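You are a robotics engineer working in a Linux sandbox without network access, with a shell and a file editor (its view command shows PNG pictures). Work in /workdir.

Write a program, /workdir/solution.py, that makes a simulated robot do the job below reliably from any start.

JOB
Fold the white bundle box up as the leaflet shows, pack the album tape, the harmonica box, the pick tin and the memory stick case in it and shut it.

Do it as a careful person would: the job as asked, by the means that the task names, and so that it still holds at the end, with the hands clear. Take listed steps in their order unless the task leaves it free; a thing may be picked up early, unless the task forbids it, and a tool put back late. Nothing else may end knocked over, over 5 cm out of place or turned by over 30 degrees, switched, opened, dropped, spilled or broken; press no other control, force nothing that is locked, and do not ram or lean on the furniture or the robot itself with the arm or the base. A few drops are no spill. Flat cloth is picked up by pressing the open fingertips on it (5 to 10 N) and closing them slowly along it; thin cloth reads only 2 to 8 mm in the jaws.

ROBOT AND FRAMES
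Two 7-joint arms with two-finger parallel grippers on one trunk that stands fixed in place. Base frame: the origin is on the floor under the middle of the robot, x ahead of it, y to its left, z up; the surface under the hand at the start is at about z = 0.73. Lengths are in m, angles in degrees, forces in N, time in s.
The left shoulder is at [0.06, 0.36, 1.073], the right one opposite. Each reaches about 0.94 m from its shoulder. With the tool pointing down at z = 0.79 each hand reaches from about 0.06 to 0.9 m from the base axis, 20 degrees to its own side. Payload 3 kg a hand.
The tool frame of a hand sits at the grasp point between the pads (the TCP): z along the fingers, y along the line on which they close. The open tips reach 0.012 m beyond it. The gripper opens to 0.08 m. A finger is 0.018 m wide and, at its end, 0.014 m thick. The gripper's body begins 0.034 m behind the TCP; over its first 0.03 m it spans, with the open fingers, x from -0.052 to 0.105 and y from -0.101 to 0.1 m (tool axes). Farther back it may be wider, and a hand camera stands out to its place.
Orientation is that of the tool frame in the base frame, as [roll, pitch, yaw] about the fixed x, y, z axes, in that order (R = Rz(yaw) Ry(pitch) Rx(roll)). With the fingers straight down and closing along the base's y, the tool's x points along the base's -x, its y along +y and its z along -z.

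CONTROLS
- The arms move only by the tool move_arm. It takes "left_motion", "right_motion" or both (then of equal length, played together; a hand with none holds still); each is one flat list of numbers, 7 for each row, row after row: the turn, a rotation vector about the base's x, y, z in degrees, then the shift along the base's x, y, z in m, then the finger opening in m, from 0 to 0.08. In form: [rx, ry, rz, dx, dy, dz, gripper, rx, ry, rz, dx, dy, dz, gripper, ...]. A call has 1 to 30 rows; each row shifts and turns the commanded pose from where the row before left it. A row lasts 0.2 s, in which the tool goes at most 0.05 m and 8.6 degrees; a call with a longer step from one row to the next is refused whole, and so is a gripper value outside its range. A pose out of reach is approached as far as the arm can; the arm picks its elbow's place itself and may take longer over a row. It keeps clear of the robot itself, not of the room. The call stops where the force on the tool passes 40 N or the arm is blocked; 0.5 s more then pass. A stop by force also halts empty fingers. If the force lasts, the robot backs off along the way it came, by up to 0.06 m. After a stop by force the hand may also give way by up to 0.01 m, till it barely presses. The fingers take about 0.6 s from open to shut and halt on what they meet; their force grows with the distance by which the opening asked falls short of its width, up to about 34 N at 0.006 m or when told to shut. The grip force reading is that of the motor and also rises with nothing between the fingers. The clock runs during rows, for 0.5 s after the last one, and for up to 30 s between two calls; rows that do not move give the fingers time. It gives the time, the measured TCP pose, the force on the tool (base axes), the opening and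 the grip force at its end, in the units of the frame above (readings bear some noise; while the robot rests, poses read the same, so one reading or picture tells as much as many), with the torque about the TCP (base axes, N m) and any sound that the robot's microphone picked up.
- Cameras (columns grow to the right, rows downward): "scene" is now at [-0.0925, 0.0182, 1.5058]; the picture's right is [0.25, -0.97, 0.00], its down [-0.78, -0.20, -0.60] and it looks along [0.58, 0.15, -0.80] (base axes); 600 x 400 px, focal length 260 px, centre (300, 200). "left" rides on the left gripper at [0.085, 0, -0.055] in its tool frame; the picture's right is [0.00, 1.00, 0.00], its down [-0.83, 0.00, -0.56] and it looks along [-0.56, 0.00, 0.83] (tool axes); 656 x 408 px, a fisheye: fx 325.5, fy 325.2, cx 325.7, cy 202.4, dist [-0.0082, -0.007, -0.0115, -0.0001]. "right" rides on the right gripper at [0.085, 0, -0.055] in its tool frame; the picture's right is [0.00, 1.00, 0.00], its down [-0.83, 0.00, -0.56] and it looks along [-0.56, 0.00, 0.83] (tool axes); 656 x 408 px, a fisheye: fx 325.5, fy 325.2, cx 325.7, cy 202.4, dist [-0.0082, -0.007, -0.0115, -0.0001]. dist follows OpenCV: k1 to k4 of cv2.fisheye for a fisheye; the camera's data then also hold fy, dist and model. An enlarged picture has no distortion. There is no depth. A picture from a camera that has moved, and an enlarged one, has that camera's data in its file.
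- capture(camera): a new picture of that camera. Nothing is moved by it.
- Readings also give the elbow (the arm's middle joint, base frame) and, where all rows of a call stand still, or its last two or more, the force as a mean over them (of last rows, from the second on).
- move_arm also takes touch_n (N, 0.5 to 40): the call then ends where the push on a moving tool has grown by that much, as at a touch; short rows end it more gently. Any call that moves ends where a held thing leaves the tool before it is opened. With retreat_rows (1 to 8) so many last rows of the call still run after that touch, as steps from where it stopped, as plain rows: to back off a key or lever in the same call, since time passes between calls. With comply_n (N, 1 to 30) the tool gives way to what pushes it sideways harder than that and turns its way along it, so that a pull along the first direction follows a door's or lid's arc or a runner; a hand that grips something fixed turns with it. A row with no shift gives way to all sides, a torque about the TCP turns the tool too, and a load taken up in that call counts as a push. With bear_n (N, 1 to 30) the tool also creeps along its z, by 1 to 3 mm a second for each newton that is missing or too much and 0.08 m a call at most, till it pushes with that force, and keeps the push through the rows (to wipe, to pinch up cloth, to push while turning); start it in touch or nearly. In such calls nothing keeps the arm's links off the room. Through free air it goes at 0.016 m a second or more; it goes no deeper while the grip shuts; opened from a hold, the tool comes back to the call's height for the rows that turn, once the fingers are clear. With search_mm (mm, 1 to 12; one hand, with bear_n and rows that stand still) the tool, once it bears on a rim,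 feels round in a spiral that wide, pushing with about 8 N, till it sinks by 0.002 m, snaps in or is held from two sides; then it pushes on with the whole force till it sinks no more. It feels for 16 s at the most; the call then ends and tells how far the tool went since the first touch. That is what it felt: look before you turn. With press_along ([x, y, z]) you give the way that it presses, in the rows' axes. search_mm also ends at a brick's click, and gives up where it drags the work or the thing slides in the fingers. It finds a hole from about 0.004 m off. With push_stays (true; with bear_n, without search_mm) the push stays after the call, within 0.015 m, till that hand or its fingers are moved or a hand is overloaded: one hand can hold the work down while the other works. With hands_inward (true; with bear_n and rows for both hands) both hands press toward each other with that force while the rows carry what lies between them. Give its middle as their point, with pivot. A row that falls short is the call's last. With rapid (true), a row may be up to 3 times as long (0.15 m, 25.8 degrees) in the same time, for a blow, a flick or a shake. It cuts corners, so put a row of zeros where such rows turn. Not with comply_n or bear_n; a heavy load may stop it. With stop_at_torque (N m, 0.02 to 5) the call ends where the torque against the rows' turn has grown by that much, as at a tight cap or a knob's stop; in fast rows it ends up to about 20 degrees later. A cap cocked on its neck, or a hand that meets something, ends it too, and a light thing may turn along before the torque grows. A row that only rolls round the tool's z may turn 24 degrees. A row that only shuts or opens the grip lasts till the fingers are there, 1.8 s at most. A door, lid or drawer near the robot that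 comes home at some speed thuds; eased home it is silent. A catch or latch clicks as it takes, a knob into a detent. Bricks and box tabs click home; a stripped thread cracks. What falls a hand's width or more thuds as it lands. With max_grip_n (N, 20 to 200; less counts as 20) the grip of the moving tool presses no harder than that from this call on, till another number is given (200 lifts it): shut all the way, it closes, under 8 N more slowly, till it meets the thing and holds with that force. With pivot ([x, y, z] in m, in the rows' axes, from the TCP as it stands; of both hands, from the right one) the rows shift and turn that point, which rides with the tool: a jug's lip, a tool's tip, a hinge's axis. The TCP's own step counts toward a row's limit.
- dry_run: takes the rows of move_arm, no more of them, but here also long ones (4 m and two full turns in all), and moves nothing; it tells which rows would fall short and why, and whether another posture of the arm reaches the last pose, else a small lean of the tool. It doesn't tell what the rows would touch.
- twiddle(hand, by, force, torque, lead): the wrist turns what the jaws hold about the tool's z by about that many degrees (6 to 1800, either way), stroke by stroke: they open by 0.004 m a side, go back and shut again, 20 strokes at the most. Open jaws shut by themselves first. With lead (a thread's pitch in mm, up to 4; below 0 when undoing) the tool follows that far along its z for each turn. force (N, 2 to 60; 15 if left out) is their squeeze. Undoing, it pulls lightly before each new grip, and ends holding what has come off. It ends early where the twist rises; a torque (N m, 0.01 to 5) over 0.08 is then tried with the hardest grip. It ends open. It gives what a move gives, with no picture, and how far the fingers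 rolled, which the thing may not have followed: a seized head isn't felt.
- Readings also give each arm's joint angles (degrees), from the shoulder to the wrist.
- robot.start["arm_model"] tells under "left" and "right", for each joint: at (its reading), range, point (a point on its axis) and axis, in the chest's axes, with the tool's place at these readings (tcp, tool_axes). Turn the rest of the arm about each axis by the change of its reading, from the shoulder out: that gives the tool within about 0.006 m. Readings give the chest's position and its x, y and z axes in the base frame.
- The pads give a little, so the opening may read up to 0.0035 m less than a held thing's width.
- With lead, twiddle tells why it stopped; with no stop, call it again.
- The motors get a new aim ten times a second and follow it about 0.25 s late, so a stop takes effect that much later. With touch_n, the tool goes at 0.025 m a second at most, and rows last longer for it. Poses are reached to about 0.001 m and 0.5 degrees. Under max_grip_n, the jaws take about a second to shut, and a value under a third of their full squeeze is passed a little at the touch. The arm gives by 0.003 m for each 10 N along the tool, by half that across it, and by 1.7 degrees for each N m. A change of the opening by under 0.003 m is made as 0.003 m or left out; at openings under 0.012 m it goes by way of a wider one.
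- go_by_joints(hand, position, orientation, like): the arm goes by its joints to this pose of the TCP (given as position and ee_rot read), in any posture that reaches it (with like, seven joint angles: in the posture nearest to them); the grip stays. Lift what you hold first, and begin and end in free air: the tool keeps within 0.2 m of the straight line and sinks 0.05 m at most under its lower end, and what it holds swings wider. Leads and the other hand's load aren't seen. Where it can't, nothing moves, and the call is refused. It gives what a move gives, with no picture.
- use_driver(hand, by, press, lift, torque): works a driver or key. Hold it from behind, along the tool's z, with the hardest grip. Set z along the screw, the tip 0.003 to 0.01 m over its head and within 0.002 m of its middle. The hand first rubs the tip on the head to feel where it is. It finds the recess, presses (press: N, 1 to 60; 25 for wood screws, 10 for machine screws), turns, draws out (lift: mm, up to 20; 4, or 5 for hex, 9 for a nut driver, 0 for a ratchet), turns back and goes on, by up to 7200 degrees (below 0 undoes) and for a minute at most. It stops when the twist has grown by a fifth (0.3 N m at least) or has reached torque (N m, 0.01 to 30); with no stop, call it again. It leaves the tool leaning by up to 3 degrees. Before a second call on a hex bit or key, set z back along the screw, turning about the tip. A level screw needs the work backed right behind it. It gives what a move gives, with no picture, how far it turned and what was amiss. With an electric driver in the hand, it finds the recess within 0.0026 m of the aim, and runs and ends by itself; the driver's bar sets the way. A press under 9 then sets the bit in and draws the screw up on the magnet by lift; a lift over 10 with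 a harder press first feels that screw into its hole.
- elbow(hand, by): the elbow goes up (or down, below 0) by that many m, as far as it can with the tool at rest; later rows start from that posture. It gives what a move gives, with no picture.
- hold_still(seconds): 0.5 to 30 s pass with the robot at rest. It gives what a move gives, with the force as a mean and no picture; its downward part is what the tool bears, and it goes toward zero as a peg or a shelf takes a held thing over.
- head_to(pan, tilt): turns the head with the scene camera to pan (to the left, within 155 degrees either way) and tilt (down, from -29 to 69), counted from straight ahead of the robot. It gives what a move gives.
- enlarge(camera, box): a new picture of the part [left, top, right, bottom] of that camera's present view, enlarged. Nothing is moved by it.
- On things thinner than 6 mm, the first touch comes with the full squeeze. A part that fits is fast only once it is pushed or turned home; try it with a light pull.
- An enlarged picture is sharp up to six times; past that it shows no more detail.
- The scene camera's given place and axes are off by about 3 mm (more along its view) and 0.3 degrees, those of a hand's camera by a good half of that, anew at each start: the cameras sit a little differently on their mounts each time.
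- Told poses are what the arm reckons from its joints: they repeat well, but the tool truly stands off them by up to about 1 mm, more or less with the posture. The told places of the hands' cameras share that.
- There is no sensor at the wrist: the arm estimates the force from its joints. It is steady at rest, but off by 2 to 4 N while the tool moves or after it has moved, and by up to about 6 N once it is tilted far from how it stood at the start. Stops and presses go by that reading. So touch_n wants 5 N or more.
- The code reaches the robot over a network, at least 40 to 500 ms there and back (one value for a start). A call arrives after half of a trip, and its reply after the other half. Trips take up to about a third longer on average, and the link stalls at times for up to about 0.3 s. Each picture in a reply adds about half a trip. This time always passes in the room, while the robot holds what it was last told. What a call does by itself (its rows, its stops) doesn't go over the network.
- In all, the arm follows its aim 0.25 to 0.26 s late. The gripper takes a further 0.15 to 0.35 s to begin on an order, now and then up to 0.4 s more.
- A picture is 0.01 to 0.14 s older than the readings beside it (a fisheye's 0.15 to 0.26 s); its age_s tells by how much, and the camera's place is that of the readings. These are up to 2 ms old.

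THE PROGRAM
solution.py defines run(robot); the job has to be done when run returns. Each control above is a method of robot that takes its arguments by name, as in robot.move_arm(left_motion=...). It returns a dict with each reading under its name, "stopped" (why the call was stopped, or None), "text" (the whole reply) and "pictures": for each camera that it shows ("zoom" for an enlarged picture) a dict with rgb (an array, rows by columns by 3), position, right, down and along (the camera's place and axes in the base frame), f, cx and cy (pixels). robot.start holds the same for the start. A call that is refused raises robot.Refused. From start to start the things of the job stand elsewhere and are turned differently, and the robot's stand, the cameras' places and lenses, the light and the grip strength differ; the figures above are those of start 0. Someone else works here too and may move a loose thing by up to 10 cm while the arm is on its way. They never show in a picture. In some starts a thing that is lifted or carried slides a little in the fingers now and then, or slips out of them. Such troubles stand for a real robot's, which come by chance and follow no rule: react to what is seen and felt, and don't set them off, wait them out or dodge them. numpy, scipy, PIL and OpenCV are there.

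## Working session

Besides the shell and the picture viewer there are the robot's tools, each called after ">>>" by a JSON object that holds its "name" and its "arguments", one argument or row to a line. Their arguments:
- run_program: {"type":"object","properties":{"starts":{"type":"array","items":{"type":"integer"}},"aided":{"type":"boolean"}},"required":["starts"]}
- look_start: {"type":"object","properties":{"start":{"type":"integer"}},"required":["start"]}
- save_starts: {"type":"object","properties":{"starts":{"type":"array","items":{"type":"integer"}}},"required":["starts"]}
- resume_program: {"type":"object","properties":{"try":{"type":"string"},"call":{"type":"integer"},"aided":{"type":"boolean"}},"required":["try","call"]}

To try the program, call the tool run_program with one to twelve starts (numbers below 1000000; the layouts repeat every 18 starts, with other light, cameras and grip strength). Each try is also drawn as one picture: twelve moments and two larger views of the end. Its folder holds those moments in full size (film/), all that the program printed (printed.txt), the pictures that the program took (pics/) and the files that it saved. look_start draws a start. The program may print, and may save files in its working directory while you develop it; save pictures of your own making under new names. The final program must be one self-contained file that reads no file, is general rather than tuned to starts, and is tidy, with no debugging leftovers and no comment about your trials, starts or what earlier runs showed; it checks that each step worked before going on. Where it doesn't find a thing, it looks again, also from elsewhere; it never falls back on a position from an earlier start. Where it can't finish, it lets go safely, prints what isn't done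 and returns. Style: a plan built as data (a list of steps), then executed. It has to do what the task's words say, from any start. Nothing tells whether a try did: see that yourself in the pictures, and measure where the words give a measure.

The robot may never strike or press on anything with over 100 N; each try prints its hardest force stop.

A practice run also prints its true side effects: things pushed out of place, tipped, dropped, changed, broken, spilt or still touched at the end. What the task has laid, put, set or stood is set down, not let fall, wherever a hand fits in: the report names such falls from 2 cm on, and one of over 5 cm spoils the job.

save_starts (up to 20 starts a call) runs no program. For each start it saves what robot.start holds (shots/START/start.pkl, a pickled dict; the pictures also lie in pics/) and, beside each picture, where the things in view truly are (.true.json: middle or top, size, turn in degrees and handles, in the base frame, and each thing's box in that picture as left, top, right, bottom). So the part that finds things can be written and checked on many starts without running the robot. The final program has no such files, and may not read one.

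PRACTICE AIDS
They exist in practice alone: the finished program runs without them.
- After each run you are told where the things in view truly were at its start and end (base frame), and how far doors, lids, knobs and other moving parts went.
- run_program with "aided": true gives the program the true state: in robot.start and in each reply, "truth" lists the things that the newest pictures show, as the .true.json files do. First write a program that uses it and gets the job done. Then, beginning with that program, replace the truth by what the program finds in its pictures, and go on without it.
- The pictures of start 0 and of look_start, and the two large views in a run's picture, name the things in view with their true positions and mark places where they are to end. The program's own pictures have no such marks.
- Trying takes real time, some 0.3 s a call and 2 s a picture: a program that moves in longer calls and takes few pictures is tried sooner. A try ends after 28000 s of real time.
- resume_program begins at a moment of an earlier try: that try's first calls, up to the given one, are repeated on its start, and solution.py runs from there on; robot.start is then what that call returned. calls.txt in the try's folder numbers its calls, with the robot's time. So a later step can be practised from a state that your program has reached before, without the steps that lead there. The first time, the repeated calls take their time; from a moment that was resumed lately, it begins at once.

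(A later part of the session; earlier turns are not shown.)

```bash
cd /workdir/dev; cat src/c_vision.py src/d_table.py src/e_goods.py
```

```text
# ---------------------------------------------------------------- seeing

CAMERAS = ("scene", "left", "right")
MOUNT = ("right", "down", "along", "pitch", "pan", "roll")


def mount_spreads(cameras):
    """How far each camera may sit off its told place, in shift and turn."""
    return {(camera, key): spread * (1 if camera == "scene" else 0.6)
            for camera in cameras for key, spread in zip(MOUNT, (3, 3, 5, 0.3, 0.3, 0.3))}


class Picture:
    """A white-balanced picture with its camera. A state may correct the camera's mount."""

    def __init__(self, camera, data, white=None):
        self.camera, self.data = camera, data
        rgb = np.asarray(data["rgb"], np.float32)
        if white is None:
            darkest, brightest = rgb.min(2), rgb.max(2)
            usable = (brightest < 250) & (darkest > 0.55 * brightest)
            white = rgb[usable & (darkest >= np.percentile(darkest[usable], 85))].mean(0)
        self.white, self.rgb = white, rgb * np.float32(200 / white)

    def mount(self, state):
        error = np.array([state.get((self.camera, key), 0.0) for key in MOUNT])
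        axes = np.array([self.data[key] for key in MOUNT[:3]])
        eye = 1000 * np.array(self.data["position"]) - (0, 0, TABLE_Z) + error[:3] @ axes
        return eye, cv2.Rodrigues(np.radians(error[3:]))[0] @ axes

    def pixels(self, points, state):
        eye, axes = self.mount(state)
        local, data = (points - eye) @ axes.T, self.data
        if data.get("model") == "fisheye":
            radius = np.hypot(local[..., 0], local[..., 1]) + 1e-9
            angle = np.minimum(np.arctan2(radius, local[..., 2]), 1.3)
            scale = angle * np.polyval([*data["dist"][::-1], 1], angle ** 2) / radius
        else:
            scale = 1 / np.maximum(local[..., 2], 1e-3)
        focal = np.array([data["f"], data.get("fy", data["f"])])
        return local[..., :2] * scale[..., None] * focal + (data["cx"] - 0.5, data["cy"] - 0.5)

    def colours(self, pixels):
        """Colours at the pixels; black outside the picture."""
        flat = pixels.astype(np.float32).reshape(len(pixels), -1, 2)
        return cv2.remap(self.rgb, flat, None, cv2.INTER_LINEAR).reshape(*pixels.shape[:-1], 3)


def greenness(rgb):
    return (rgb[..., 1] - np.maximum(rgb[..., 0], rgb[..., 2] - 4)) / (rgb.sum(-1) + 20)


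def brownness(rgb):
    return (rgb[..., 0] - rgb[..., 2]) / (rgb.sum(-1) + 20)


def is_table(rgb):
    return greenness(rgb) > 0.04


def is_card(rgb):
    return (rgb.min(-1) > 100) & (np.ptp(rgb, axis=-1) < 0.2 * rgb.max(-1))


def visible_marks(picture, state):
    """The marks that lie on the box's outline and those on cut edges that face the camera.

    Gives for each its number, its offset across the card and the way out of the box or edge.
    """
    placed = placed_panels(state)
    points, along, outward, up, cut = edge_marks(placed)
    eye = picture.mount(state)[0]
    view = unit(points - eye)
    across = unit(np.cross(along, view))
    outline = []
    for face in (1, -1):
        out = across * np.sign(dot(across, outward + face * up))[:, None]
        rim = points + face * up * CARD / 2
        index = np.flatnonzero(dot(view, outward) * dot(view, face * up) < 0)
        for gap in (1.5, 6):
            index = index[np.isinf(first_hits(placed, eye, rim[index] + gap * out[index]))]
        outline.append((index, np.full(len(index), face * CARD / 2), out[index]))
    index = np.flatnonzero(cut & (dot(view, outward) < -0.5))
    index = index[first_hits(placed, eye, points[index] + outward[index]) > 1]
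    return [np.concatenate(part) for part in zip(*outline)], (index, np.zeros(len(index)), across[index])


def mark_places(marks, index, offset):
    return marks[0][index] + offset[:, None] * marks[3][index]


def find_outline(profiles, _, allowed):
    """The step from card to table on each profile, and whether there is a clear one."""
    green = ndimage.uniform_filter1d(np.clip(greenness(profiles), 0, 0.09), 4, axis=1)
    inner, outer = np.roll(green, 2, 1), np.roll(green, -3, 1)
    lit = np.roll(profiles.min(2), 3, 1) > 45
    step = (outer - inner) * allowed * lit * (inner < 0.04) * (outer > 0.04)
    rows, best = np.arange(len(profiles))[:, None], step.argmax(1)
    window = np.clip(best[:, None] + np.arange(-4, 4), 0, profiles.shape[1] - 1)
    red = profiles[rows, window, 0]
    contrast = red[:, 1] - red[:, -1]
    share = np.clip((red - red[:, -1:]) / np.maximum(contrast, 1)[:, None], 0, 1)
    share[:, 0] = 1
    place = np.where(contrast > 30, window[:, 0] - 0.5 + share.sum(1), best)
    return place, step.max(1) > 0.03


def find_cut_edge(profiles, widths, allowed):
    """The middle of the brown strip on each profile, and whether there is a clear one."""
    brown = ndimage.gaussian_filter1d(np.clip(brownness(profiles), 0, 0.25), 0.8, axis=1)
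    rows, steps = np.arange(len(profiles))[:, None], np.arange(profiles.shape[1])

    def beside(share, more):
        distance = np.rint(widths * share + more).astype(int)[:, None]
        return [brown[rows, np.clip(steps + way * distance, 0, steps[-1])] for way in (1, -1)]

    ridge = ((brown + sum(beside(0.3, 0))) / 3 - np.maximum(*beside(0.5, 2.5))) * allowed
    best = ridge.argmax(1)
    weight = np.maximum(ridge - 0.5 * ridge.max(1, keepdims=True), 0) * (abs(steps - best[:, None]) < 7)
    return (weight @ steps) / (weight.sum(1) + 1e-9), (ridge.max(1) > 0.035) & (widths > 2)


Edges = namedtuple("Edges", "picture index offset normal pixel scale")
Fit = namedtuple("Fit", "state doubt support")


def measure_edges(picture, state, reach):
    """Looks for the box's edges within reach (mm) of where the state puts them."""
    marks, found = edge_marks(placed_panels(state)), []
    steps = np.arange(-48, 49)
    for (index, offset, out), finder in zip(visible_marks(picture, state), (find_outline, find_cut_edge)):
        if not len(index):
            continue
        points = mark_places(marks, index, offset)
        pixel = picture.pixels(points, state)
        along, across, thick = (picture.pixels(points + way, state) - pixel
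                                for way in (marks[1][index], out, CARD * marks[3][index]))
        normal = unit(along[:, ::-1] * (1, -1))
        normal *= np.sign(dot(normal, across))[:, None]
        scale = dot(normal, across)
        line = pixel[:, None] + steps[:, None] * normal[:, None]
        colours = np.array([picture.colours(line + k * along[:, None]) for k in np.arange(-3, 3.1, 0.75)])
        inside = ndimage.minimum_filter1d(colours.sum(3).min(0), 9, axis=1) > 12
        allowed = inside & (abs(steps) <= np.clip(reach * scale, 3, 40)[:, None])
        place, clear = finder(colours.mean(0), abs(dot(normal, thick)), allowed)
        pixel = pixel + (place + steps[0])[:, None] * normal
        found.append(Edges(picture, *(a[clear] for a in (index, offset, normal, pixel, scale))))
    return found


def fit_box(pictures, guess, spreads, reach=12):
    """Fits the state's entries named in spreads to the pictures.

    Gives the new state, how uncertain each fitted entry still is, and how many edge points agree.
    """
    keys, prior = list(spreads), np.array(list(spreads.values()), float)
    start = np.array([guess.get(key, 0.0) for key in keys])
    values = start.copy()

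    def misses(values, found):
        state = {**guess, **dict(zip(keys, values))}
        marks = edge_marks(placed_panels(state))
        return np.concatenate([[]] + [
            dot(e.picture.pixels(mark_places(marks, e.index, e.offset), state) - e.pixel, e.normal)
            / (0.5 + 0.3 * e.scale) for e in found])

    for near in np.geomspace(reach, 2, 5):
        state = {**guess, **dict(zip(keys, values))}
        found = [edges for picture in pictures for edges in measure_edges(picture, state, near)]
        miss = misses(values, found)
        slopes = np.array([(misses(values + 0.01 * step, found) - miss) / 0.01 for step in np.eye(len(keys))]).T
        change = np.zeros(len(keys))
        for width in np.geomspace(2 * near, near / 2, 8):
            weights = 0.25 / (1 + ((miss + slopes @ change) / width) ** 2) ** 2
            information = slopes.T * weights @ slopes + np.diag(prior ** -2)
            change = -np.linalg.solve(information, slopes.T @ (weights * miss) + (values - start) / prior ** 2)
        values = values + change
    doubt = np.diag(np.linalg.inv(information)) ** 0.5
    return Fit({**guess, **dict(zip(keys, values))}, dict(zip(keys, doubt)), (abs(miss + slopes @ change) < 1.2).sum())


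GRID = 4.0
GRID_X, GRID_Y = np.arange(100, 1000, GRID), np.arange(-600, 1000, GRID)


def top_view(picture, state):
    """The picture laid on the table's plane, with x down the rows and y along them."""
    x, y = np.meshgrid(GRID_X, GRID_Y, indexing="ij")
    return picture.colours(picture.pixels(np.dstack([x, y, 0 * x]), state))


def search_box(picture, guess, span, yaws):
    """Searches round the guess for the place where card lies inside the outline and table outside."""
    view, (index, offset, out) = top_view(picture, guess), visible_marks(picture, guess)[0]
    eye, middle = picture.mount(guess)[0], np.array([guess["x"], guess["y"]])
    points = mark_places(edge_marks(placed_panels(guess)), index, offset)[::2]
    shifts = np.stack(np.meshgrid(*[np.arange(-span, span + 1, 8)] * 2), -1).reshape(-1, 1, 2)
    best = (-1, guess)
    for yaw in yaws:
        score = 0
        for gap, mask in ((-7, is_card(view)), (7, is_table(view))):
            ray = points + gap * out[::2] - eye
            shadow = (eye - ray * eye[2] / ray[:, 2:])[:, :2] - middle
            places = shadow @ turn("z", yaw).as_matrix()[:2, :2].T + middle + shifts
            cells = np.clip(np.rint((places - (GRID_X[0], GRID_Y[0])) / GRID), 0, np.array(mask.shape) - 1)
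            score = score + mask[tuple(cells.astype(int).transpose(2, 0, 1))] / 2
        score = (score ** 2).mean(1)
        if score.max() > best[0]:
            x, y = middle + shifts[score.argmax(), 0]
            best = (score.max(), {**guess, "x": x, "y": y, "yaw": guess["yaw"] + yaw})
    return best



Table = namedtuple("Table", "edge left leaflet board")


def survey_table(picture, state):
    """Finds the free part of the table round the flat blank.

    Gives the x of the near edge, the y of the left end, the x of the leaflet's foot and the y
    at which the board of goods ends.
    """
    x, y = np.meshgrid(GRID_X, GRID_Y, indexing="ij")
    eye = picture.mount(state)[0]
    blank = np.isfinite(first_hits(placed_panels(state), eye, np.c_[x.ravel(), y.ravel(), 0 * x.ravel()]))
    blank = ndimage.binary_dilation(blank.reshape(x.shape), iterations=2)
    green = ndimage.binary_opening(is_table(top_view(picture, state)), iterations=2)
    labels = ndimage.label(green | blank)[0]
    top = green & (labels == labels[blank][0])
    xs, ys = GRID_X[top.sum(1) > 25], GRID_Y[top.sum(0) > 15]
    if not len(xs) or not len(ys):
        raise Trouble("the table is not seen")
    taken = ndimage.binary_opening(~green & ~blank & (x > xs[0]) & (y > ys[0]), iterations=3)
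    ahead = taken & (x > state["x"] + 100) & (abs(y - state["y"] - 50) < 150)
    leaflet = x[ahead].min(initial=GRID_X[-1])
    beside = taken & (x < leaflet - 20) & (y < state["y"] - 80)
    return Table(xs[0], ys[-1], leaflet, y[beside].max(initial=ys[0]))


# ---------------------------------------------------------------- the goods

FELT = 9.0        # height of the board on which the goods stand
FINGER_ROW = 272  # below this row a hand's camera sees the fingers

# Faces are the widths and heights with which a thing can rest; u, v and camera tell how it is packed.
Good = namedtuple("Good", "name length faces hue u v camera")
TAPE = Good("album tape", 109, ((17, 69), (69, 17)), (245, 35), -37, -18, 180)
HARMONICA = Good("harmonica box", 108, ((34, 24), (24, 34)), (47, 8), -37, 55, 180)
TIN = Good("pick tin", 50, ((50, 18),), (355, 14), 50, 46, 205)
CASE = Good("memory stick case", 70, ((38, 17),), (179, 16), 57, -26, 180)
GOODS = (TAPE, HARMONICA, TIN, CASE)
Found = namedtuple("Found", "x y yaw floor width height")


def corners(good, found):
    angles = np.arange(0, 360, 20)
    outline = np.c_[cos(angles), sin(angles)] if good is TIN else np.array([(1, 1), (1, -1), (-1, -1), (-1, 1)])
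    points = [np.c_[outline * (good.length / 2, found.width / 2), np.full(len(outline), z)] for z in (0, found.height)]
    return turn("z", found.yaw).apply(np.vstack(points)) + (found.x, found.y, found.floor)


def filled(points, shape):
    """A mask of the points' convex hull; they are given as column and row."""
    hull = cv2.convexHull(np.rint(16 * np.clip(points, -5000, 5000)).astype(np.int32))
    return cv2.fillConvexPoly(np.zeros(shape, np.uint8), hull, 255, cv2.LINE_AA, 4).astype(np.float32) / 255


def likeness(picture, good):
    """How much each pixel speaks for the thing. Glare and white print do so a little."""
    rgb = cv2.GaussianBlur(picture.rgb, (0, 0), 0.8)
    hue, saturation, value = cv2.split(cv2.cvtColor(rgb, cv2.COLOR_RGB2HSV))

    def tinted(middle, span, least):
        return (abs((hue - middle + 180) % 360 - 180) < span) * np.clip((saturation - least) / 0.08, 0, 1) * (value > 8)

    glare = 0.25 * ((value > 140) & (saturation < 0.25))
    if good is not TAPE:
        return np.maximum(tinted(*good.hue, 0.2), glare)
    felt = (abs(hue - 215) < 15) & (abs(saturation - 0.2) < 0.1) & (value > 40)
    felt_saturation, felt_value = np.median([saturation[felt], value[felt]], 1) if felt.sum() > 500 else (0.2, 90)
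    dark = np.clip((0.65 - value / felt_value) / 0.15, 0, 1) * (value > 8) * ~is_table(rgb) * (1 - tinted(25, 20, 0.45))
    if picture.camera != "scene":
        dark[FINGER_ROW:] /= 2
    return np.max([tinted(*good.hue, felt_saturation + 0.03), dark, 0.7 * tinted(335, 35, 0.4), glare], 0)


def edge_field(rgb):
    """Two channels that tell the direction of each pixel's edge, however faint it is."""
    across, down = (cv2.Sobel(np.log(rgb + 10), -1, *order) for order in ((1, 0), (0, 1)))
    field = ((across + 1j * down) ** 2).sum(2)
    return np.dstack([field.real, field.imag]) / (abs(field) + 0.1)[..., None]


def template(shadow, half, margin):
    """What likeness and edge_field should show of a thing whose corners lie at these cells."""
    inside = filled(shadow, (2 * half + 1,) * 2)
    around = cv2.dilate(inside, np.ones((2 * margin + 1,) * 2)) - inside
    lines = np.zeros((*inside.shape, 2), np.float32)
    for points in (shadow, shadow[len(shadow) // 2:]):
        rim = cv2.convexHull(np.rint(16 * points).astype(np.int32))[:, 0]
        for start, end in zip(rim, np.roll(rim, 1, 0)):
            twice = 2 * np.arctan2(*(end - start)[::-1])
            cv2.line(lines, start.tolist(), end.tolist(), (-np.cos(twice), -np.sin(twice)), shift=4)
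    return np.dstack([inside / max(inside.sum(), 1) - 0.6 * around / max(around.sum(), 1),
                      lines / max(lines.any(2).sum(), 1)]).astype(np.float32)


def fit_good(picture, state, good, guess, span, others=(), faces=None, stay=0.0):
    """Slides the thing's silhouette over the picture, within span of the guess, which is favoured by stay.

    Gives the best score and place.
    """
    evidence, eye = likeness(picture, good), picture.mount(state)[0]
    for other in others:
        evidence *= 1 - filled(picture.pixels(corners(*other), state), evidence.shape)
    layers = np.dstack([evidence, picture.rgb]).astype(np.float32)

    def best_match(found, reach, cell, turns):
        half = int(100 / cell)
        steps = cell * np.arange(-half - reach // cell, half + reach // cell + 1)
        x, y = np.meshgrid(found.x + steps, found.y + steps)
        top = found.floor + found.height
        pixels = picture.pixels(np.dstack([x, y, np.full_like(x, top)]), state)
        plane, matches = cv2.remap(layers, pixels.astype(np.float32), None, cv2.INTER_LINEAR), []
        plane = np.dstack([plane[..., 0], edge_field(plane[..., 1:])]).astype(np.float32)
        for yaw in found.yaw + (turns if good is not TIN else np.zeros(1)):
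            rays = corners(good, found._replace(yaw=yaw)) - eye
            shadow = (eye + rays * (top - eye[2]) / rays[:, 2:])[:, :2] - (found.x, found.y)
            scores = cv2.matchTemplate(plane, template(shadow / cell + half, half, 6 // cell), cv2.TM_CCORR)
            scores += stay * (np.hypot(x - guess.x, y - guess.y) < 3)[half:-half, half:-half]
            row, column = np.add(np.unravel_index(scores.argmax(), scores.shape), half)
            matches.append((scores.max(), found._replace(x=x[row, column], y=y[row, column], yaw=yaw)))
        return max(matches)

    fits = []
    for rank, (width, height) in enumerate(faces or good.faces):
        found = guess._replace(width=width, height=height)
        for search in ((span, 3, np.arange(-90, 90, 6)), (30, 2, np.arange(-12, 13, 2)), (20, 1, np.arange(-4, 5))):
            score, found = best_match(found, *search)
        fits.append((score - 0.08 * rank, found))
    return max(fits)


def near_end(picture, state, good, middle, heading):
    """How far a thing held over the box reaches from the middle of its underside, along the heading."""
    reach = np.arange(good.length / 2 - 28, 86)
    lines = [turn("z", heading).apply(np.c_[reach, 0 * reach + aside, 0 * reach]) for aside in (0, -30, 30)]
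    pixels = picture.pixels(middle + np.array(lines), state)
    if good is TAPE:
        value = picture.colours(pixels).max(2)
        seen = value[0] < 0.55 * value[1:].min(0)
    else:
        seen = cv2.remap(likeness(picture, good).astype(np.float32), pixels.astype(np.float32), None, cv2.INTER_LINEAR)[0]
    return reach[np.cumsum(seen - 0.4).argmax()]
```

```bash
cd /workdir/dev; cat build.py wrap.py lp.sh lg.sh sheet.py /tmp/pk.py /tmp/y.py; ls /workdir; ls /workdir/runs 2>/dev/null | tail
```

```text
#!/usr/bin/env python3
# build.py final | build.py [last] | build.py RUN_START first [last] [extra.py]
import sys,glob,pickle,base64
src=''.join(open(f).read() for f in sorted(glob.glob('/workdir/dev/src/*.py'))); a=sys.argv[1:]
extra=''.join(open(x).read() for x in a if x.endswith('.py')); a=[x for x in a if not x.endswith('.py')]
if a!=['final']:
    res,first,last=None,0,99
    if a and '_' in a[0]:
        r,s=a[0].split('_'); d=f'/workdir/runs/{r}_start{s}'; first=int(a[1]); last=int(a[2]) if len(a)>2 else 99
        c,st=pickle.load(open(d+'/dev.pkl','rb'))['states'][first]; res=(c,base64.b64encode(st).decode()); print('try',d.split('/')[-1],'call',c)
    elif a: last=int(a[0])
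    src+=open('/workdir/dev/wrap.py').read()+f'\nRESUME={res!r}\nFIRST,LAST={first},{last}\n'+extra
compile(src,'solution.py','exec'); open('/workdir/solution.py','w').write(src)


# ======== development wrapper
import pickle, base64, traceback, io
np.set_printoptions(precision=1, suppress=True, linewidth=220)
TRUE = {'left side':'near side','right side':'far side','left front ear':'near front ear','right front ear':'far front ear','left back ear':'near back ear','right back ear':'far back ear','front wall':'front','wall top':'top','inner wall':'inner','back wall':'back','lid':'lid','left lid wing':'near wing','right lid wing':'far wing','lid flap':'flap'}
def short(n): return ''.join(w[0] for w in n.split()) if ' ' in n else n
LOGF = io.StringIO()
def log(*a): LOGF.write(' '.join(map(str, a)) + '\n')
class Spy:
    def __init__(s, robot, calls):
        s.robot, s.start, s.Refused, s.calls, s.T, s.fresh, s.t = robot, robot.start, robot.Refused, calls, {}, set(), robot.start.get('t', 0); s.joints = []; s.job = None; s.note(robot.start)
    def note(s, r):
        for t in r.get('truth') or []:
            n = t['name'].replace('white bundle box ', ''); n = TRUE.get(n, n); s.T[n] = t; s.fresh.add(n)
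        s.t = r.get('t', s.t)
    def __getattr__(s, name):
        def call(**k):
            try: r = getattr(s.robot, name)(**k)
            except s.Refused as e: log('   REFUSED', name, e); raise
            s.calls += 1; s.note(r)
            if 'left_position' in r and name not in ('capture', 'enlarge'):
                s.joints.append((s.calls, {x: r[x] for x in r if x.startswith(('left_', 'right_'))}))
                if s.job:
                    a = s.job.arms; old = a.reading; a.reading = r
                    extra = ' | '.join(l[:260] for l in r['text'].split('\n') if not l.startswith(('t:', 'left_', 'right_', 'chest', 'head pan', 'left joints allow', 'right joints allow', 'stops so far')))
                    log(f'   {s.calls} {name[:4]} t{s.t}', *[f'{h[0]} p{a.pose(h).point} f{a.force(h)} g{a.pose(h).opening:.1f}/{r[h+"_finger_force"]:.0f}' for h in HANDS], extra); a.reading = old
            return r
        return call
LOOKS = []
def compare(job, tag, names=()):
    spy = job.robot; b = spy.T.get('white bundle box'); out = ''
    if b:
        e = turn('z', -job.box['yaw']).apply([job.box['x'] - 1000 * b['centre'][0], job.box['y'] - 1000 * b['centre'][1], 0])
        out = f"err {e[0]:.1f} {e[1]:.1f} yaw {job.box['yaw']:.1f}/{b['yaw']:.0f}" + (f" tilt{b['tilt']}" if b['tilt'] else '') + ('' if 'white bundle box' in spy.fresh else '?')
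    for n in TRUE.values():
        t = spy.T[n]['now'] if n in spy.T and n in spy.fresh else None
        if n in names: out += f" {short(n)}={job.box.get(n, 0):.0f}~{names[n]:.0f}/{'?' if t is None else round(t)}"
        elif t is not None and abs(t - job.box.get(n, 0)) > 4: out += f" ({short(n)} {job.box.get(n, 0):.0f}/{t:.0f})"
    log('  ', tag, spy.calls, out); return out
look0 = Job.look
def look(job, cameras, creases=(), *a, **k):
    spy = job.robot; spy.fresh = set(); guess = {**job.box, **job.arms.place._asdict(), **dict(creases)}; c0 = spy.calls
    t0 = time.process_time()
    try: fit = look0(job, cameras, creases, *a, **k); doubt = fit.doubt
    finally: LOOKS.append(dict(step=job.stepno, calls=(c0 + 1, spy.calls), cameras=list(cameras), creases=list(dict(creases)), guess=guess, state=dict(job.box), truth={n: spy.T[n] for n in spy.T}, fresh=set(spy.fresh)))
    job.lastlook = compare(job, f'LOOK n{fit.support} d{max(doubt["x"], doubt["y"]):.1f} {time.process_time() - t0:.0f}s', {n: doubt[n] for n in dict(creases)})
    if CHEAT and spy.T:
        b = spy.T['white bundle box']; st = dict(job.box); fixed = []
        if 'white bundle box' in spy.fresh and (np.hypot(st['x'] - 1000 * b['centre'][0], st['y'] - 1000 * b['centre'][1]) > 4 or abs(st['yaw'] - b['yaw']) > 1.5):
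            st.update(x=1000 * b['centre'][0] + .7, y=1000 * b['centre'][1] - 1, yaw=b['yaw']); fixed.append('place')
        for n in TRUE.values():
            if n in spy.fresh and abs(spy.T[n]['now'] - st.get(n, 0)) > 5: st[n] = spy.T[n]['now']; fixed += [short(n)] * (n in dict(creases))
        job.adopt(st)
        if fixed: job.lastlook += ' FIXED ' + ','.join(fixed)
    return fit
CHEAT = True
FITS = []
fit_good0 = fit_good
def fit_good(picture, state, good, guess, span, others=(), faces=None, stay=0.):
    others = list(others); t0 = time.process_time(); sc, f = fit_good0(picture, state, good, guess, span, others, faces, stay); t = SPY.T.get(good.name); out = ''
    if t:
        yaw = t['yaw'] + 90 * (good is CASE); e = turn('z', -yaw).apply([f.x - 1000 * t['centre'][0], f.y - 1000 * t['centre'][1], f.floor + f.height / 2 - 1000 * t['centre'][2] + 730])
        out = f'err {e} yaw {0 if good is TIN else (f.yaw - yaw + 90) % 180 - 90:.0f} tilt {t["tilt"]}'
    log(f'   FIT {SPY.calls} {good.name[:5]} {picture.camera} score {sc:.2f} w{f.width} fl{f.floor:.0f} jump {np.hypot(f.x - guess.x, f.y - guess.y):.0f} {out} {time.process_time() - t0:.1f}s')
    FITS.append(dict(call=SPY.calls, camera=picture.camera, data={k: v for k, v in picture.data.items() if k != 'rgb'}, white=picture.white, state=dict(state), good=good.name, guess=tuple(guess), span=span, others=[(g.name, tuple(x)) for g, x in others], faces=faces, stay=stay, truth=t))
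    return sc, f
Job.look = look
near_end0 = near_end
def near_end(picture, state, good, middle, heading):
    r = near_end0(picture, state, good, middle, heading); t = SPY.T.get(good.name)
    if t: log(f'   HELD slid {r - good.length / 2:.0f} true', turn('z', -heading).apply(1000 * np.array(t['centre']) - (0, 0, 730) - middle), t['tilt'])
    return r
STEPS = [step for stage in PLAN for step in stage.steps]
class Stop(BaseException): pass
print0 = print
def print(*a): print0(' !', *a); log(' !!', *a)
take_step0, perform0, run0 = take_step, perform, run
STATES = {}
def snap(job, k):
    st = {n: v for n, v in job.__dict__.items() if n not in ('robot', 'arms')}; st['stations'] = {n: tuple(v) for n, v in job.stations.items()}; st['goods'] = {g.name: tuple(v) for g, v in job.goods.items()}; st['grip'] = None
    st['arms'] = dict(place=tuple(job.arms.place), **{n: {h: (p.point, p.rot.as_quat(), p.opening) for h, p in getattr(job.arms, n).items()} for n in ('told', 'aims')})
    STATES.setdefault(k, (SPY.calls, pickle.dumps(st)))
def take_step(job, step):
    global FIRST
    k = [s is step for s in STEPS].index(True)
    if k < FIRST: return
    FIRST = 0; snap(job, k)
    if k > LAST: raise Stop()
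    job.stepno, job.lastlook = k, ''; log(f'== {k} {step.what} (call {SPY.calls})')
    try: take_step0(job, step)
    except Trouble as e: log(traceback.format_exc(limit=-5)); print0(k, 'TROUBLE at call', SPY.calls); raise
    if 'FIXED' in job.lastlook or VERBOSE: print0(k, round(SPY.t), job.lastlook)
def perform(job, stage):
    if [s is stage.steps[-1] for s in STEPS].index(True) < FIRST: return True
    return perform0(job, stage)
init0 = Job.__init__
def init(job, spy):
    init0(job, spy); spy.job = job
    if RESUME:
        st = pickle.loads(base64.b64decode(RESUME[1])); arms = st.pop('arms'); job.__dict__.update(st)
        job.arms.place = Place(*arms['place'])
        for k in ('told', 'aims'): setattr(job.arms, k, {h: Pose(p, Rotation.from_quat(q), g) for h, (p, q, g) in arms[k].items()})
    job.stations = {n: Place(*v) for n, v in job.stations.items()}; job.goods = {g: Found(*job.goods[g.name]) for g in GOODS if g.name in job.goods}
Job.__init__ = init
VERBOSE = False
def run(robot):
    global SPY
    SPY = spy = Spy(robot, RESUME[0] if RESUME else 0)
    try: run0(spy)
    except Stop: pass
    except Exception as e: print0('CRASH', repr(e)); log(traceback.format_exc())
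    finally:
        if spy.T:
            spy.fresh = set()
            for c in CAMERAS: spy.capture(camera=c)
            print0('END', *[f'{short(n)}={spy.T[n]["now"]:.0f}' for n in TRUE.values() if n in spy.T])
        open('log.txt', 'w').write(LOGF.getvalue()); pickle.dump(dict(states=STATES, looks=LOOKS, joints=spy.joints, fits=FITS), open('dev.pkl', 'wb'))
/workdir/dev/lg.sh ${1:-r} | grep -v spot | sed -e ':a;N;$!ba;s/ *\n *PEEK/ PEEK/g' | sed 's/stopped in row/STOP/; s/the commanded pose is now the measured one//' | cut -c1-230
#!/bin/bash
# last run's log, right hand only with -r
d=$(ls -d /workdir/runs/* | tail -${2:-1} | head -1); echo $d
if [ "$1" = r ]; then sed -E 's/ l p\[[^]]*\] f\[[^]]*\] g[0-9.\/-]+//' $d/log.txt | cut -c1-200; else cut -c1-230 $d/log.txt; fi
import sys,glob
from PIL import Image,ImageDraw
# usage: sheet.py run cols [pattern] [scale] [first] [last]
run=sorted(glob.glob(f'/workdir/runs/*{sys.argv[1]}_*'))[-1] if sys.argv[1]!='last' else sorted(glob.glob('/workdir/runs/*'))[-1]
cols=int(sys.argv[2]); pat=sys.argv[3] if len(sys.argv)>3 else 'zoom'; sc=float(sys.argv[4]) if len(sys.argv)>4 else 1
fs=[f for f in sorted(glob.glob(run+'/pics/*.png')) if any(p in f.split('/')[-1] for p in pat.split(',')) and '/000_' not in f]
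if len(sys.argv)>5: fs=fs[int(sys.argv[5]):int(sys.argv[6]) if len(sys.argv)>6 else None]
if not fs: Image.new("RGB",(20,20)).save("/tmp/a.png"); sys.exit("no pictures")
w,h=int(600*sc),int(400*sc)
W=Image.new('RGB',(w*cols,h*(-(-len(fs)//cols))))
for i,f in enumerate(fs):
    im=Image.open(f).convert('RGB').resize((w,h),Image.LANCZOS); ImageDraw.Draw(im).text((3,3),f.split('/')[-1][:-4],fill=(255,255,0)); W.paste(im,((i%cols)*w,(i//cols)*h))
W.save('/tmp/a.png'); print(run,len(fs))
def peek(self, names, cams=('left','right','scene')):
    spy=self.robot; spy.fresh=set()
    for c in cams: spy.capture(camera=c)
    b=spy.T['white bundle box']; e=turn('z',-self.arms.place.yaw).apply([1000*b['centre'][0]-self.arms.place.x,1000*b['centre'][1]-self.arms.place.y,1000*b['centre'][2]-730])
    log('   PEEK',e,b['yaw'],b['tilt'],{short(n):(round(spy.T[n]['now']) if n in spy.fresh else None) for n in names})
move0 = Arms.move
def move(s, *a, **k):
    move0(s, *a, **k)
    if SPY.job.stepno in PEEKS: peek(SPY.job, *PEEKS[SPY.job.stepno])
Arms.move = move
PEEKS = {35: (['back','lid','flap','near wing','far wing','near side'], ('right','scene'))}
def perform0(job, stage):
    for step in stage.steps: take_step(job, step)
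    return True
dev
pics
runs
shots
solution.py
start0
096_start8
097_start8
098_start0
098_start1
098_start10
098_start8
099_start8
100_start8
101_start8
102_start8
```

```bash
cd /workdir/dev; export OMP_NUM_THREADS=1; ./lp.sh x; python3 sheet.py last 4 right 0.75
```

```text
/workdir/runs/102_start8
== 30 pack the album tape (call 231)
   232 move t409.5 l p[  9.6 309.  187.4] f[ 1.7  0.3 -1.2] g0.0/18 r p[  27.8 -365.9  178.8] f[ 0.9 -1.9 -2. ] g42.8/0 
   FIT 233 album right score 1.35 w17 fl9 jump 0 err [0.  0.  0.5] yaw 0 tilt 90 0.5s
   234 move t411.3 l p[  9.3 308.8 187.6] f[ 1.6  0.1 -0.4] g0.0/18 r p[  28.1 -366.4  110.1] f[-1.3 -0.7 -0.2] g42.8/0 
   FIT 235 album right score 1.50 w17 fl9 jump 0 err [0.  0.  0.5] yaw 0 tilt 90 0.5s
   236 move t414.4 l p[  9.5 308.9 187.6] f[1.8 0.2 0.1] g0.0/18 r p[  28.5 -366.3   69. ] f[ 2.9 -0.7 -0.9] g42.8/0 
   237 move t416.5 l p[  9.5 308.9 187.5] f[ 1.8  0.2 -0.1] g0.0/18 r p[  28.6 -366.4   69.1] f[ 2.9 -1.  -0.9] g16.8/17 
   238 move t417.9 l p[  9.7 308.9 187.4] f[ 1.9  0.4 -0.7] g0.0/18 r p[  28.1 -366.8  131.5] f[-0.4 -0.8 -2.8] g16.8/17 
   239 move t421.6 l p[  9.5 308.8 187.6] f[ 1.  -1.3  0.5] g0.0/18 r p[  7.4  14.6 131.7] f[ 0.7 -2.  -1. ] g16.8/17 
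   HELD slid -3 true [-1.  -0.7 35.8] 90
   241 move t423.1 l p[  9.5 308.8 187.5] f[ 3.1 -0.7 -0.1] g0.0/18 r p[-39.2  12.3 130.1] f[ 0.4 -1.1 -2.9] g16.8/17 
   242 move t426.7 l p[  9.5 308.9 187.6] f[ 2.6 -0.   0.6] g0.0/19 r p[-38.8  -7.4  62.5] f[-0.3 -0.8 -1.1] g16.8/17 
   243 move t428.8 l p[  9.5 308.9 187.5] f[2.6 0.1 0.5] g0.0/18 r p[-38.6  -7.5  62.4] f[-0.1 -0.9 -0.6] g69.9/0 
   244 move t430.7 l p[  9.6 309.  187.5] f[ 1.7 -0.6  0. ] g0.0/18 r p[-38.9 -18.6  43.1] f[ 1.5  0.2 -1.7] g69.9/0 
   245 move t432.9 l p[  9.5 308.9 187.6] f[ 2.1 -0.2 -0.1] g0.0/18 r p[-38.9  66.7  26.3] f[0.3 0.2 0.4] g0.0/18 
   246 move t434.9 l p[  9.5 308.9 187.5] f[ 2.   0.  -0.3] g0.0/18 r p[-39.4  28.9  24.4] f[ 1.5 -1.2 -1.1] g0.0/18 
   247 move t436.8 l p[  9.6 309.  187.5] f[1.  0.1 0.9] g0.0/18 r p[-39.2 -16.5 129.6] f[-1.2 -0.6 -0.6] g60.0/0 
   FIT 248 album right score 1.06 w69 fl3 jump 13 err [0.2 1.9 0.5] yaw -1 tilt 0 0.4s
== 31 pack the harmonica box (call 248)
   249 move t439.8 l p[  9.5 309.1 187.5] f[ 1.3  0.1 -0.1] g0.0/18 r p[  24.7 -274.9  143.5] f[-0.6 -2.2 -0.3] g60.0/0 
   FIT 250 harmo right score 1.92 w34 fl9 jump 1 err [0.1 1.  0. ] yaw 0 tilt 0 0.4s
   251 move t441.8 l p[  9.3 308.8 187.7] f[ 0.5 -1.6 -0.3] g0.0/18 r p[  25.3 -275.7   73.9] f[-0.8 -1.6 -0.7] g60.0/0 
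   FIT 252 harmo right score 1.82 w34 fl9 jump 42 err [0.1 1.  0. ] yaw 0 tilt 0 0.5s
   253 move t443.8 l p[  9.7 309.  187.4] f[0.8 0.8 1.3] g0.0/18 r p[  -3.7 -306.3  143.1] f[ 0.6 -1.8 -0.9] g60.0/0 
   254 move t444.6 l p[  9.5 308.8 187.5] f[ 0.1 -0.1  1.1] g0.0/18 r p[  -3.5 -306.2  143.2] f[ 0.4 -1.3 -0.6] g60.0/0 
   FIT 255 harmo right score 1.89 w34 fl9 jump 1 err [-0.9  1.1  0. ] yaw 0 tilt 0 0.4s
   256 move t446.5 l p[  9.5 309.  187.5] f[ 1.   0.4 -0.1] g0.0/18 r p[  -2.3 -306.1   73.7] f[-0.5 -1.5 -0.6] g60.0/0 
   FIT 257 harmo right score 2.19 w34 fl9 jump 0 err [-0.9  1.1  0. ] yaw 0 tilt 0 0.4s
   258 move t449.7 l p[  9.6 308.9 187.5] f[0.9 0.1 0.3] g0.0/18 r p[  -2.8 -306.2   31.8] f[ 0.  -1.8 -1.3] g60.0/0 
   259 move t451.8 l p[  9.5 308.9 187.5] f[ 0.9 -0.1  0.1] g0.0/18 r p[  -2.9 -306.1   31.8] f[-0.2 -1.6 -1. ] g33.8/23 
   260 move t453.2 l p[  9.6 309.  187.4] f[1.  0.1 0.4] g0.0/18 r p[  -3.5 -306.    93.4] f[ 1.5 -1.2 -1. ] g33.8/23 
   261 move t456.8 l p[  9.5 308.8 187.6] f[ 1.5 -1.5  1. ] g0.0/18 r p[ 6.7 56.9 94.1] f[ 0.8 -2.2 -0.6] g33.8/23 
   HELD slid -3 true [-1.5 -0.6 12.4] 0
   263 move t458.1 l p[  9.6 309.  187.5] f[ 2.  -2.   0.4] g0.0/18 r p[-39.9  56.9  91.1] f[ 1.3 -1.7 -1. ] g33.8/23 
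   264 move t461.5 l p[  9.5 308.9 187.5] f[ 2.3 -0.7  1.3] g0.0/18 r p[-39.7  57.5  25.8] f[ 0.4 -0.2 -2.3] g33.8/23 
   265 move t463.0 l p[  9.5 308.9 187.5] f[ 2.4 -0.9  1.2] g0.0/18 r p[-39.8  57.5  25.8] f[ 0.4 -0.2 -1.6] g40.7/0 
   266 move t465.2 l p[  9.6 309.  187.5] f[ 2.1 -0.6  1.5] g0.0/18 r p[-39.8  57.2 130.8] f[ 0.1 -0.9 -0.9] g40.7/0 
   FIT 267 harmo right score 1.65 w34 fl3 jump 2 err [-0.2  1.3  0. ] yaw 0 tilt 0 0.4s
== 32 pack the pick tin (call 267)
   268 move t468.1 l p[  9.4 309.1 187.5] f[ 1.7 -1.1  0.7] g0.0/18 r p[  70.6 -187.1  144. ] f[ 0.8 -0.8 -0.7] g75.7/0 
   FIT 269 pick  right score 1.78 w50 fl9 jump 3 err [-3.   0.4  0. ] yaw 0 tilt 0 0.0s
   270 move t469.9 l p[  9.5 309.1 187.5] f[ 1.7 -0.1  0.7] g0.0/18 r p[  73.9 -188.8   73.2] f[-0.3 -0.8 -1.2] g75.7/0 
   FIT 271 pick  right score 1.75 w50 fl9 jump 1 err [-2.   0.2  0. ] yaw 0 tilt 0 0.0s
   272 move t472.9 l p[  9.4 309.1 187.5] f[1.7 0.  0.9] g0.0/19 r p[  72.9 -188.1   28.7] f[ 0.5 -2.4 -1.5] g75.7/0 
   273 move t475.0 l p[  9.5 309.1 187.5] f[ 1.6 -0.2  0.8] g0.0/18 r p[  72.9 -188.1   28.7] f[ 0.5 -2.4 -1.6] g48.3/23 
   274 move t476.4 l p[  9.6 309.1 187.4] f[ 1.4 -0.4  0.4] g0.0/18 r p[  72.5 -188.3   90.3] f[ 0.5 -0.9 -1.1] g48.3/23 
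   275 move t478.9 l p[  9.4 309.  187.6] f[ 1.  -0.1 -0.2] g0.0/18 r p[47.1 47.7 90.2] f[ 0.1 -2.5 -1.4] g48.3/22 
   276 move t479.7 l p[  9.5 309.  187.5] f[ 1.3 -0.2 -0.2] g0.0/18 r p[47.2 47.5 88.1] f[-0.3 -1.7 -1.7] g48.3/23 
   277 move t483.0 l p[  9.5 309.  187.5] f[ 1.7 -0.7  0.1] g0.0/18 r p[48.2 47.8 22.7] f[ 1.4 -1.9 -0.7] g48.3/22 
   278 move t484.4 l p[  9.5 309.  187.5] f[ 1.7 -0.8  0.2] g0.0/18 r p[48.2 47.8 22.7] f[ 1.3 -1.8 -0.4] g57.5/0 
   279 move t486.6 l p[  9.5 309.1 187.5] f[ 1.8 -0.7 -0.1] g0.0/18 r p[ 47.4  47.6 128.1] f[ 2.4 -3.5 -1.9] g57.5/0 
   FIT 280 pick  right score 1.57 w50 fl3 jump 1 err [-0.3  1.3  0. ] yaw 0 tilt 0 0.0s
== 33 pack the memory stick case (call 280)
   281 move t489.5 l p[  9.5 309.  187.5] f[ 0.5 -1.   0.2] g0.0/18 r p[ -24.1 -192.3  143.5] f[ 0.6 -1.7 -1.5] g64.4/0 
   FIT 282 memor right score 1.72 w38 fl9 jump 1 err [-0.9  1.1  0.5] yaw 0 tilt 0 0.2s
   283 move t491.4 l p[  9.4 309.  187.5] f[ 1.1 -1.1  0.5] g0.0/18 r p[ -22.6 -191.3   73.2] f[ 0.6 -1.5 -0.5] g64.4/0 
   FIT 284 memor right score 1.87 w38 fl9 jump 2 err [1.1 0.9 0.5] yaw 0 tilt 0 0.2s
   285 move t494.6 l p[  9.5 309.  187.5] f[ 0.8 -0.5  0.2] g0.0/18 r p[ -22.9 -193.4   27.7] f[ 1.3 -1.2 -1.2] g64.4/0 
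   286 move t496.8 l p[  9.5 309.1 187.5] f[ 1.1 -0.5  0.2] g0.0/18 r p[ -22.8 -193.4   28.1] f[ 2.  -0.4 -0.6] g37.3/23 
   287 move t498.1 l p[  9.5 309.1 187.5] f[ 0.5 -0.2 -1. ] g0.0/18 r p[ -23.1 -194.1   90.1] f[ 0.9 -1.2 -1.2] g37.3/23 
   288 move t501.2 l p[  9.5 309.1 187.5] f[ 1.2 -0.2  0.3] g0.0/18 r p[ 55.2 -24.4  90.6] f[ 1.3 -0.5 -1.4] g37.3/22 
   HELD slid -3 true [ 0.2 -0.4  9.4] 0
   290 move t502.4 l p[  9.5 309.  187.5] f[ 1.1 -0.1  0. ] g0.0/18 r p[ 55.1 -24.3  88.1] f[ 0.1 -2.  -2.2] g37.3/22 
   291 move t505.8 l p[  9.5 309.1 187.5] f[ 1.8 -0.4  0. ] g0.0/18 r p[ 55.4 -25.1  22.2] f[ 0.6 -1.  -0.7] g37.3/23 
   292 move t507.3 l p[  9.5 309.1 187.5] f[ 1.6 -0.3 -0.2] g0.0/18 r p[ 55.3 -25.   22.2] f[ 0.6 -1.1 -0.4] g45.3/0 
   293 move t509.7 l p[  9.5 309.  187.5] f[ 1.5 -0.2  0.2] g0.0/18 r p[ 54.8 -24.7 128.6] f[ 0.7 -0.5  0.7] g45.3/0 
   FIT 294 memor right score 1.54 w38 fl3 jump 1 err [0.7 0.9 0.5] yaw 0 tilt 0 0.2s
== 34 swing the lid over the box (call 294)
   295 move t513.2 l p[ -0.8 346.7 185.1] f[ 0.3 -0.2  0.5] g80.0/0 r p[-109.1  -48.2  130.1] f[0.7 1.2 0.6] g30.4/0 
   LOOK n101 d0.7 0s 298 err -0.3 -1.7 yaw 6.7/5 (nbe 89/85)
   299 move t515.5 l p[ -1.4 345.1 185.3] f[ 0.2 -0.7  0.5] g80.0/0 r p[-108.8  -47.9   39.7] f[ 0.7 -1.3 -0.1] g30.4/0 
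   300 move t517.6 l p[ -1.2 345.2 185.2] f[ 0.6 -0.2  0.4] g80.0/0 r p[-108.5  -48.2   39.5] f[ 1.6  0.3 -1.1] g2.8/23 
   301 move t519.0 l p[ -0.3 338.5  65.2] f[ 1.8 -0.8  0.2] g80.0/0 r p[-108.6  -48.2   39.4] f[-2.4 -4.3 11.4] g2.8/23 
   302 move t524.1 l p[ -1.5  92.  175.1] f[ 1.9 -0.2 -0.4] g79.8/0 r p[-108.5  -48.    39.3] f[-0.3 -1.6  8.1] g2.8/23 
   303 move t526.3 l p[ -1.1  71.1 112.7] f[2.8 1.2 3.8] g79.8/0 r p[-108.5  -48.    39.3] f[-1.  -0.7  9.5] g2.8/23 
   304 move t527.5 l p[ -1.1  71.3 112.7] f[1.7 0.3 4.4] g80.0/0 r p[-108.6  -48.4   40.4] f[ 1.4 -2.2 -1.3] g19.8/0 
   305 move t530.4 l p[ -1.2  70.7 112. ] f[ 2.1 -0.3  2.8] g80.0/0 r p[  -1.7 -181.3   86.7] f[ 0.7 -1.3 -0.7] g60.0/0 
   306 move t533.0 l p[-0.3 63.1 72.1] f[ 3.  -0.2  1. ] g80.0/0 r p[  -2.1 -181.2   86.9] f[ 1.2 -0.7 -0.2] g60.0/0 
   LOOK n101 d1.0 1s 308 err 2.1 0.2 yaw 5.3/5 back=89~2/90 lid=68~2/65 flap=55~3/56
== 35 tuck the flap in and press the lid home (call 308)
   309 move t536.0 l p[ 0.1 67.7 72.1] f[ 2.8 -0.3  0.9] g80.0/0 r p[  -2.9 -131.3   78.9] f[ 0.4 -1.1 -1.4] g60.0/0 PEEK [-2.1 -0.2  1. ] 5.0 0 {'back': 90, 'lid': 65, 'flap': 56, 'nw': None, 'fw': 98, 'ns': None}
   312 move t539.9 l p[ 0.4 69.7 74.5] f[1.8 4.6 7.4] g79.8/0 r p[ -1.3 -85.2  66.8] f[ -3.2 -11.    5.5] g59.8/0 PEEK [-1.   0.7  1. ] 6.0 0 {'back': 90, 'lid': 62, 'flap': 80, 'nw': None, 'fw': 98, 'ns': None}
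   315 move t542.2 l p[ 0.3 69.6 79. ] f[-6.2 17.7 31.1] g78.9/0 r p[ -1.1 -86.3  66.6] f[  0.6 -11.2   4.6] g59.8/0 PEEK [-1.   0.7  1. ] 6.0 0 {'back': 91, 'lid': 63, 'flap': 78, 'nw': None, 'fw': 98, 'ns': None}
   318 move t543.9 l p[ 0.2 63.8 68.2] f[2.5 2.  5.6] g80.0/0 r p[  -3.1 -117.4   68.5] f[ 1.3 -1.3 -1.3] g59.8/0 PEEK [-1.2 -1.3  1. ] 5.0 0 {'back': 90, 'lid': 74, 'flap': 29, 'nw': None, 'fw': 98, 'ns': None}
   321 move t547.7 l p[ 0.2 58.5 61.1] f[ 1.8  3.6 10.1] g79.6/0 r p[  -2.8 -117.4   68.8] f[-0.7 -1.2 -1.6] g59.8/0 PEEK [-1.1 -0.3  1. ] 5.0 0 {'back': 90, 'lid': 89, 'flap': -38, 'nw': None, 'fw': 98, 'ns': None}
   324 move t550.2 l p[ -1.   89.9 179.6] f[ 1.8 -0.7 -0.2] g80.0/0 r p[  -2.8 -181.6  156.7] f[ 0.4 -2.1 -1. ] g60.0/0 PEEK [-1.1 -0.3  1. ] 5.0 0 {'back': 64, 'lid': 57, 'flap': -4, 'nw': 91, 'fw': 98, 'ns': None}
   LOOK n223 d0.4 2s 329 err 0.9 -0.5 yaw 5.2/5 back=64~1/64 lid=56~1/57 flap=104~11/-4
 !! The box is folded, packed and shut.
/workdir/runs/102_start8 28
```

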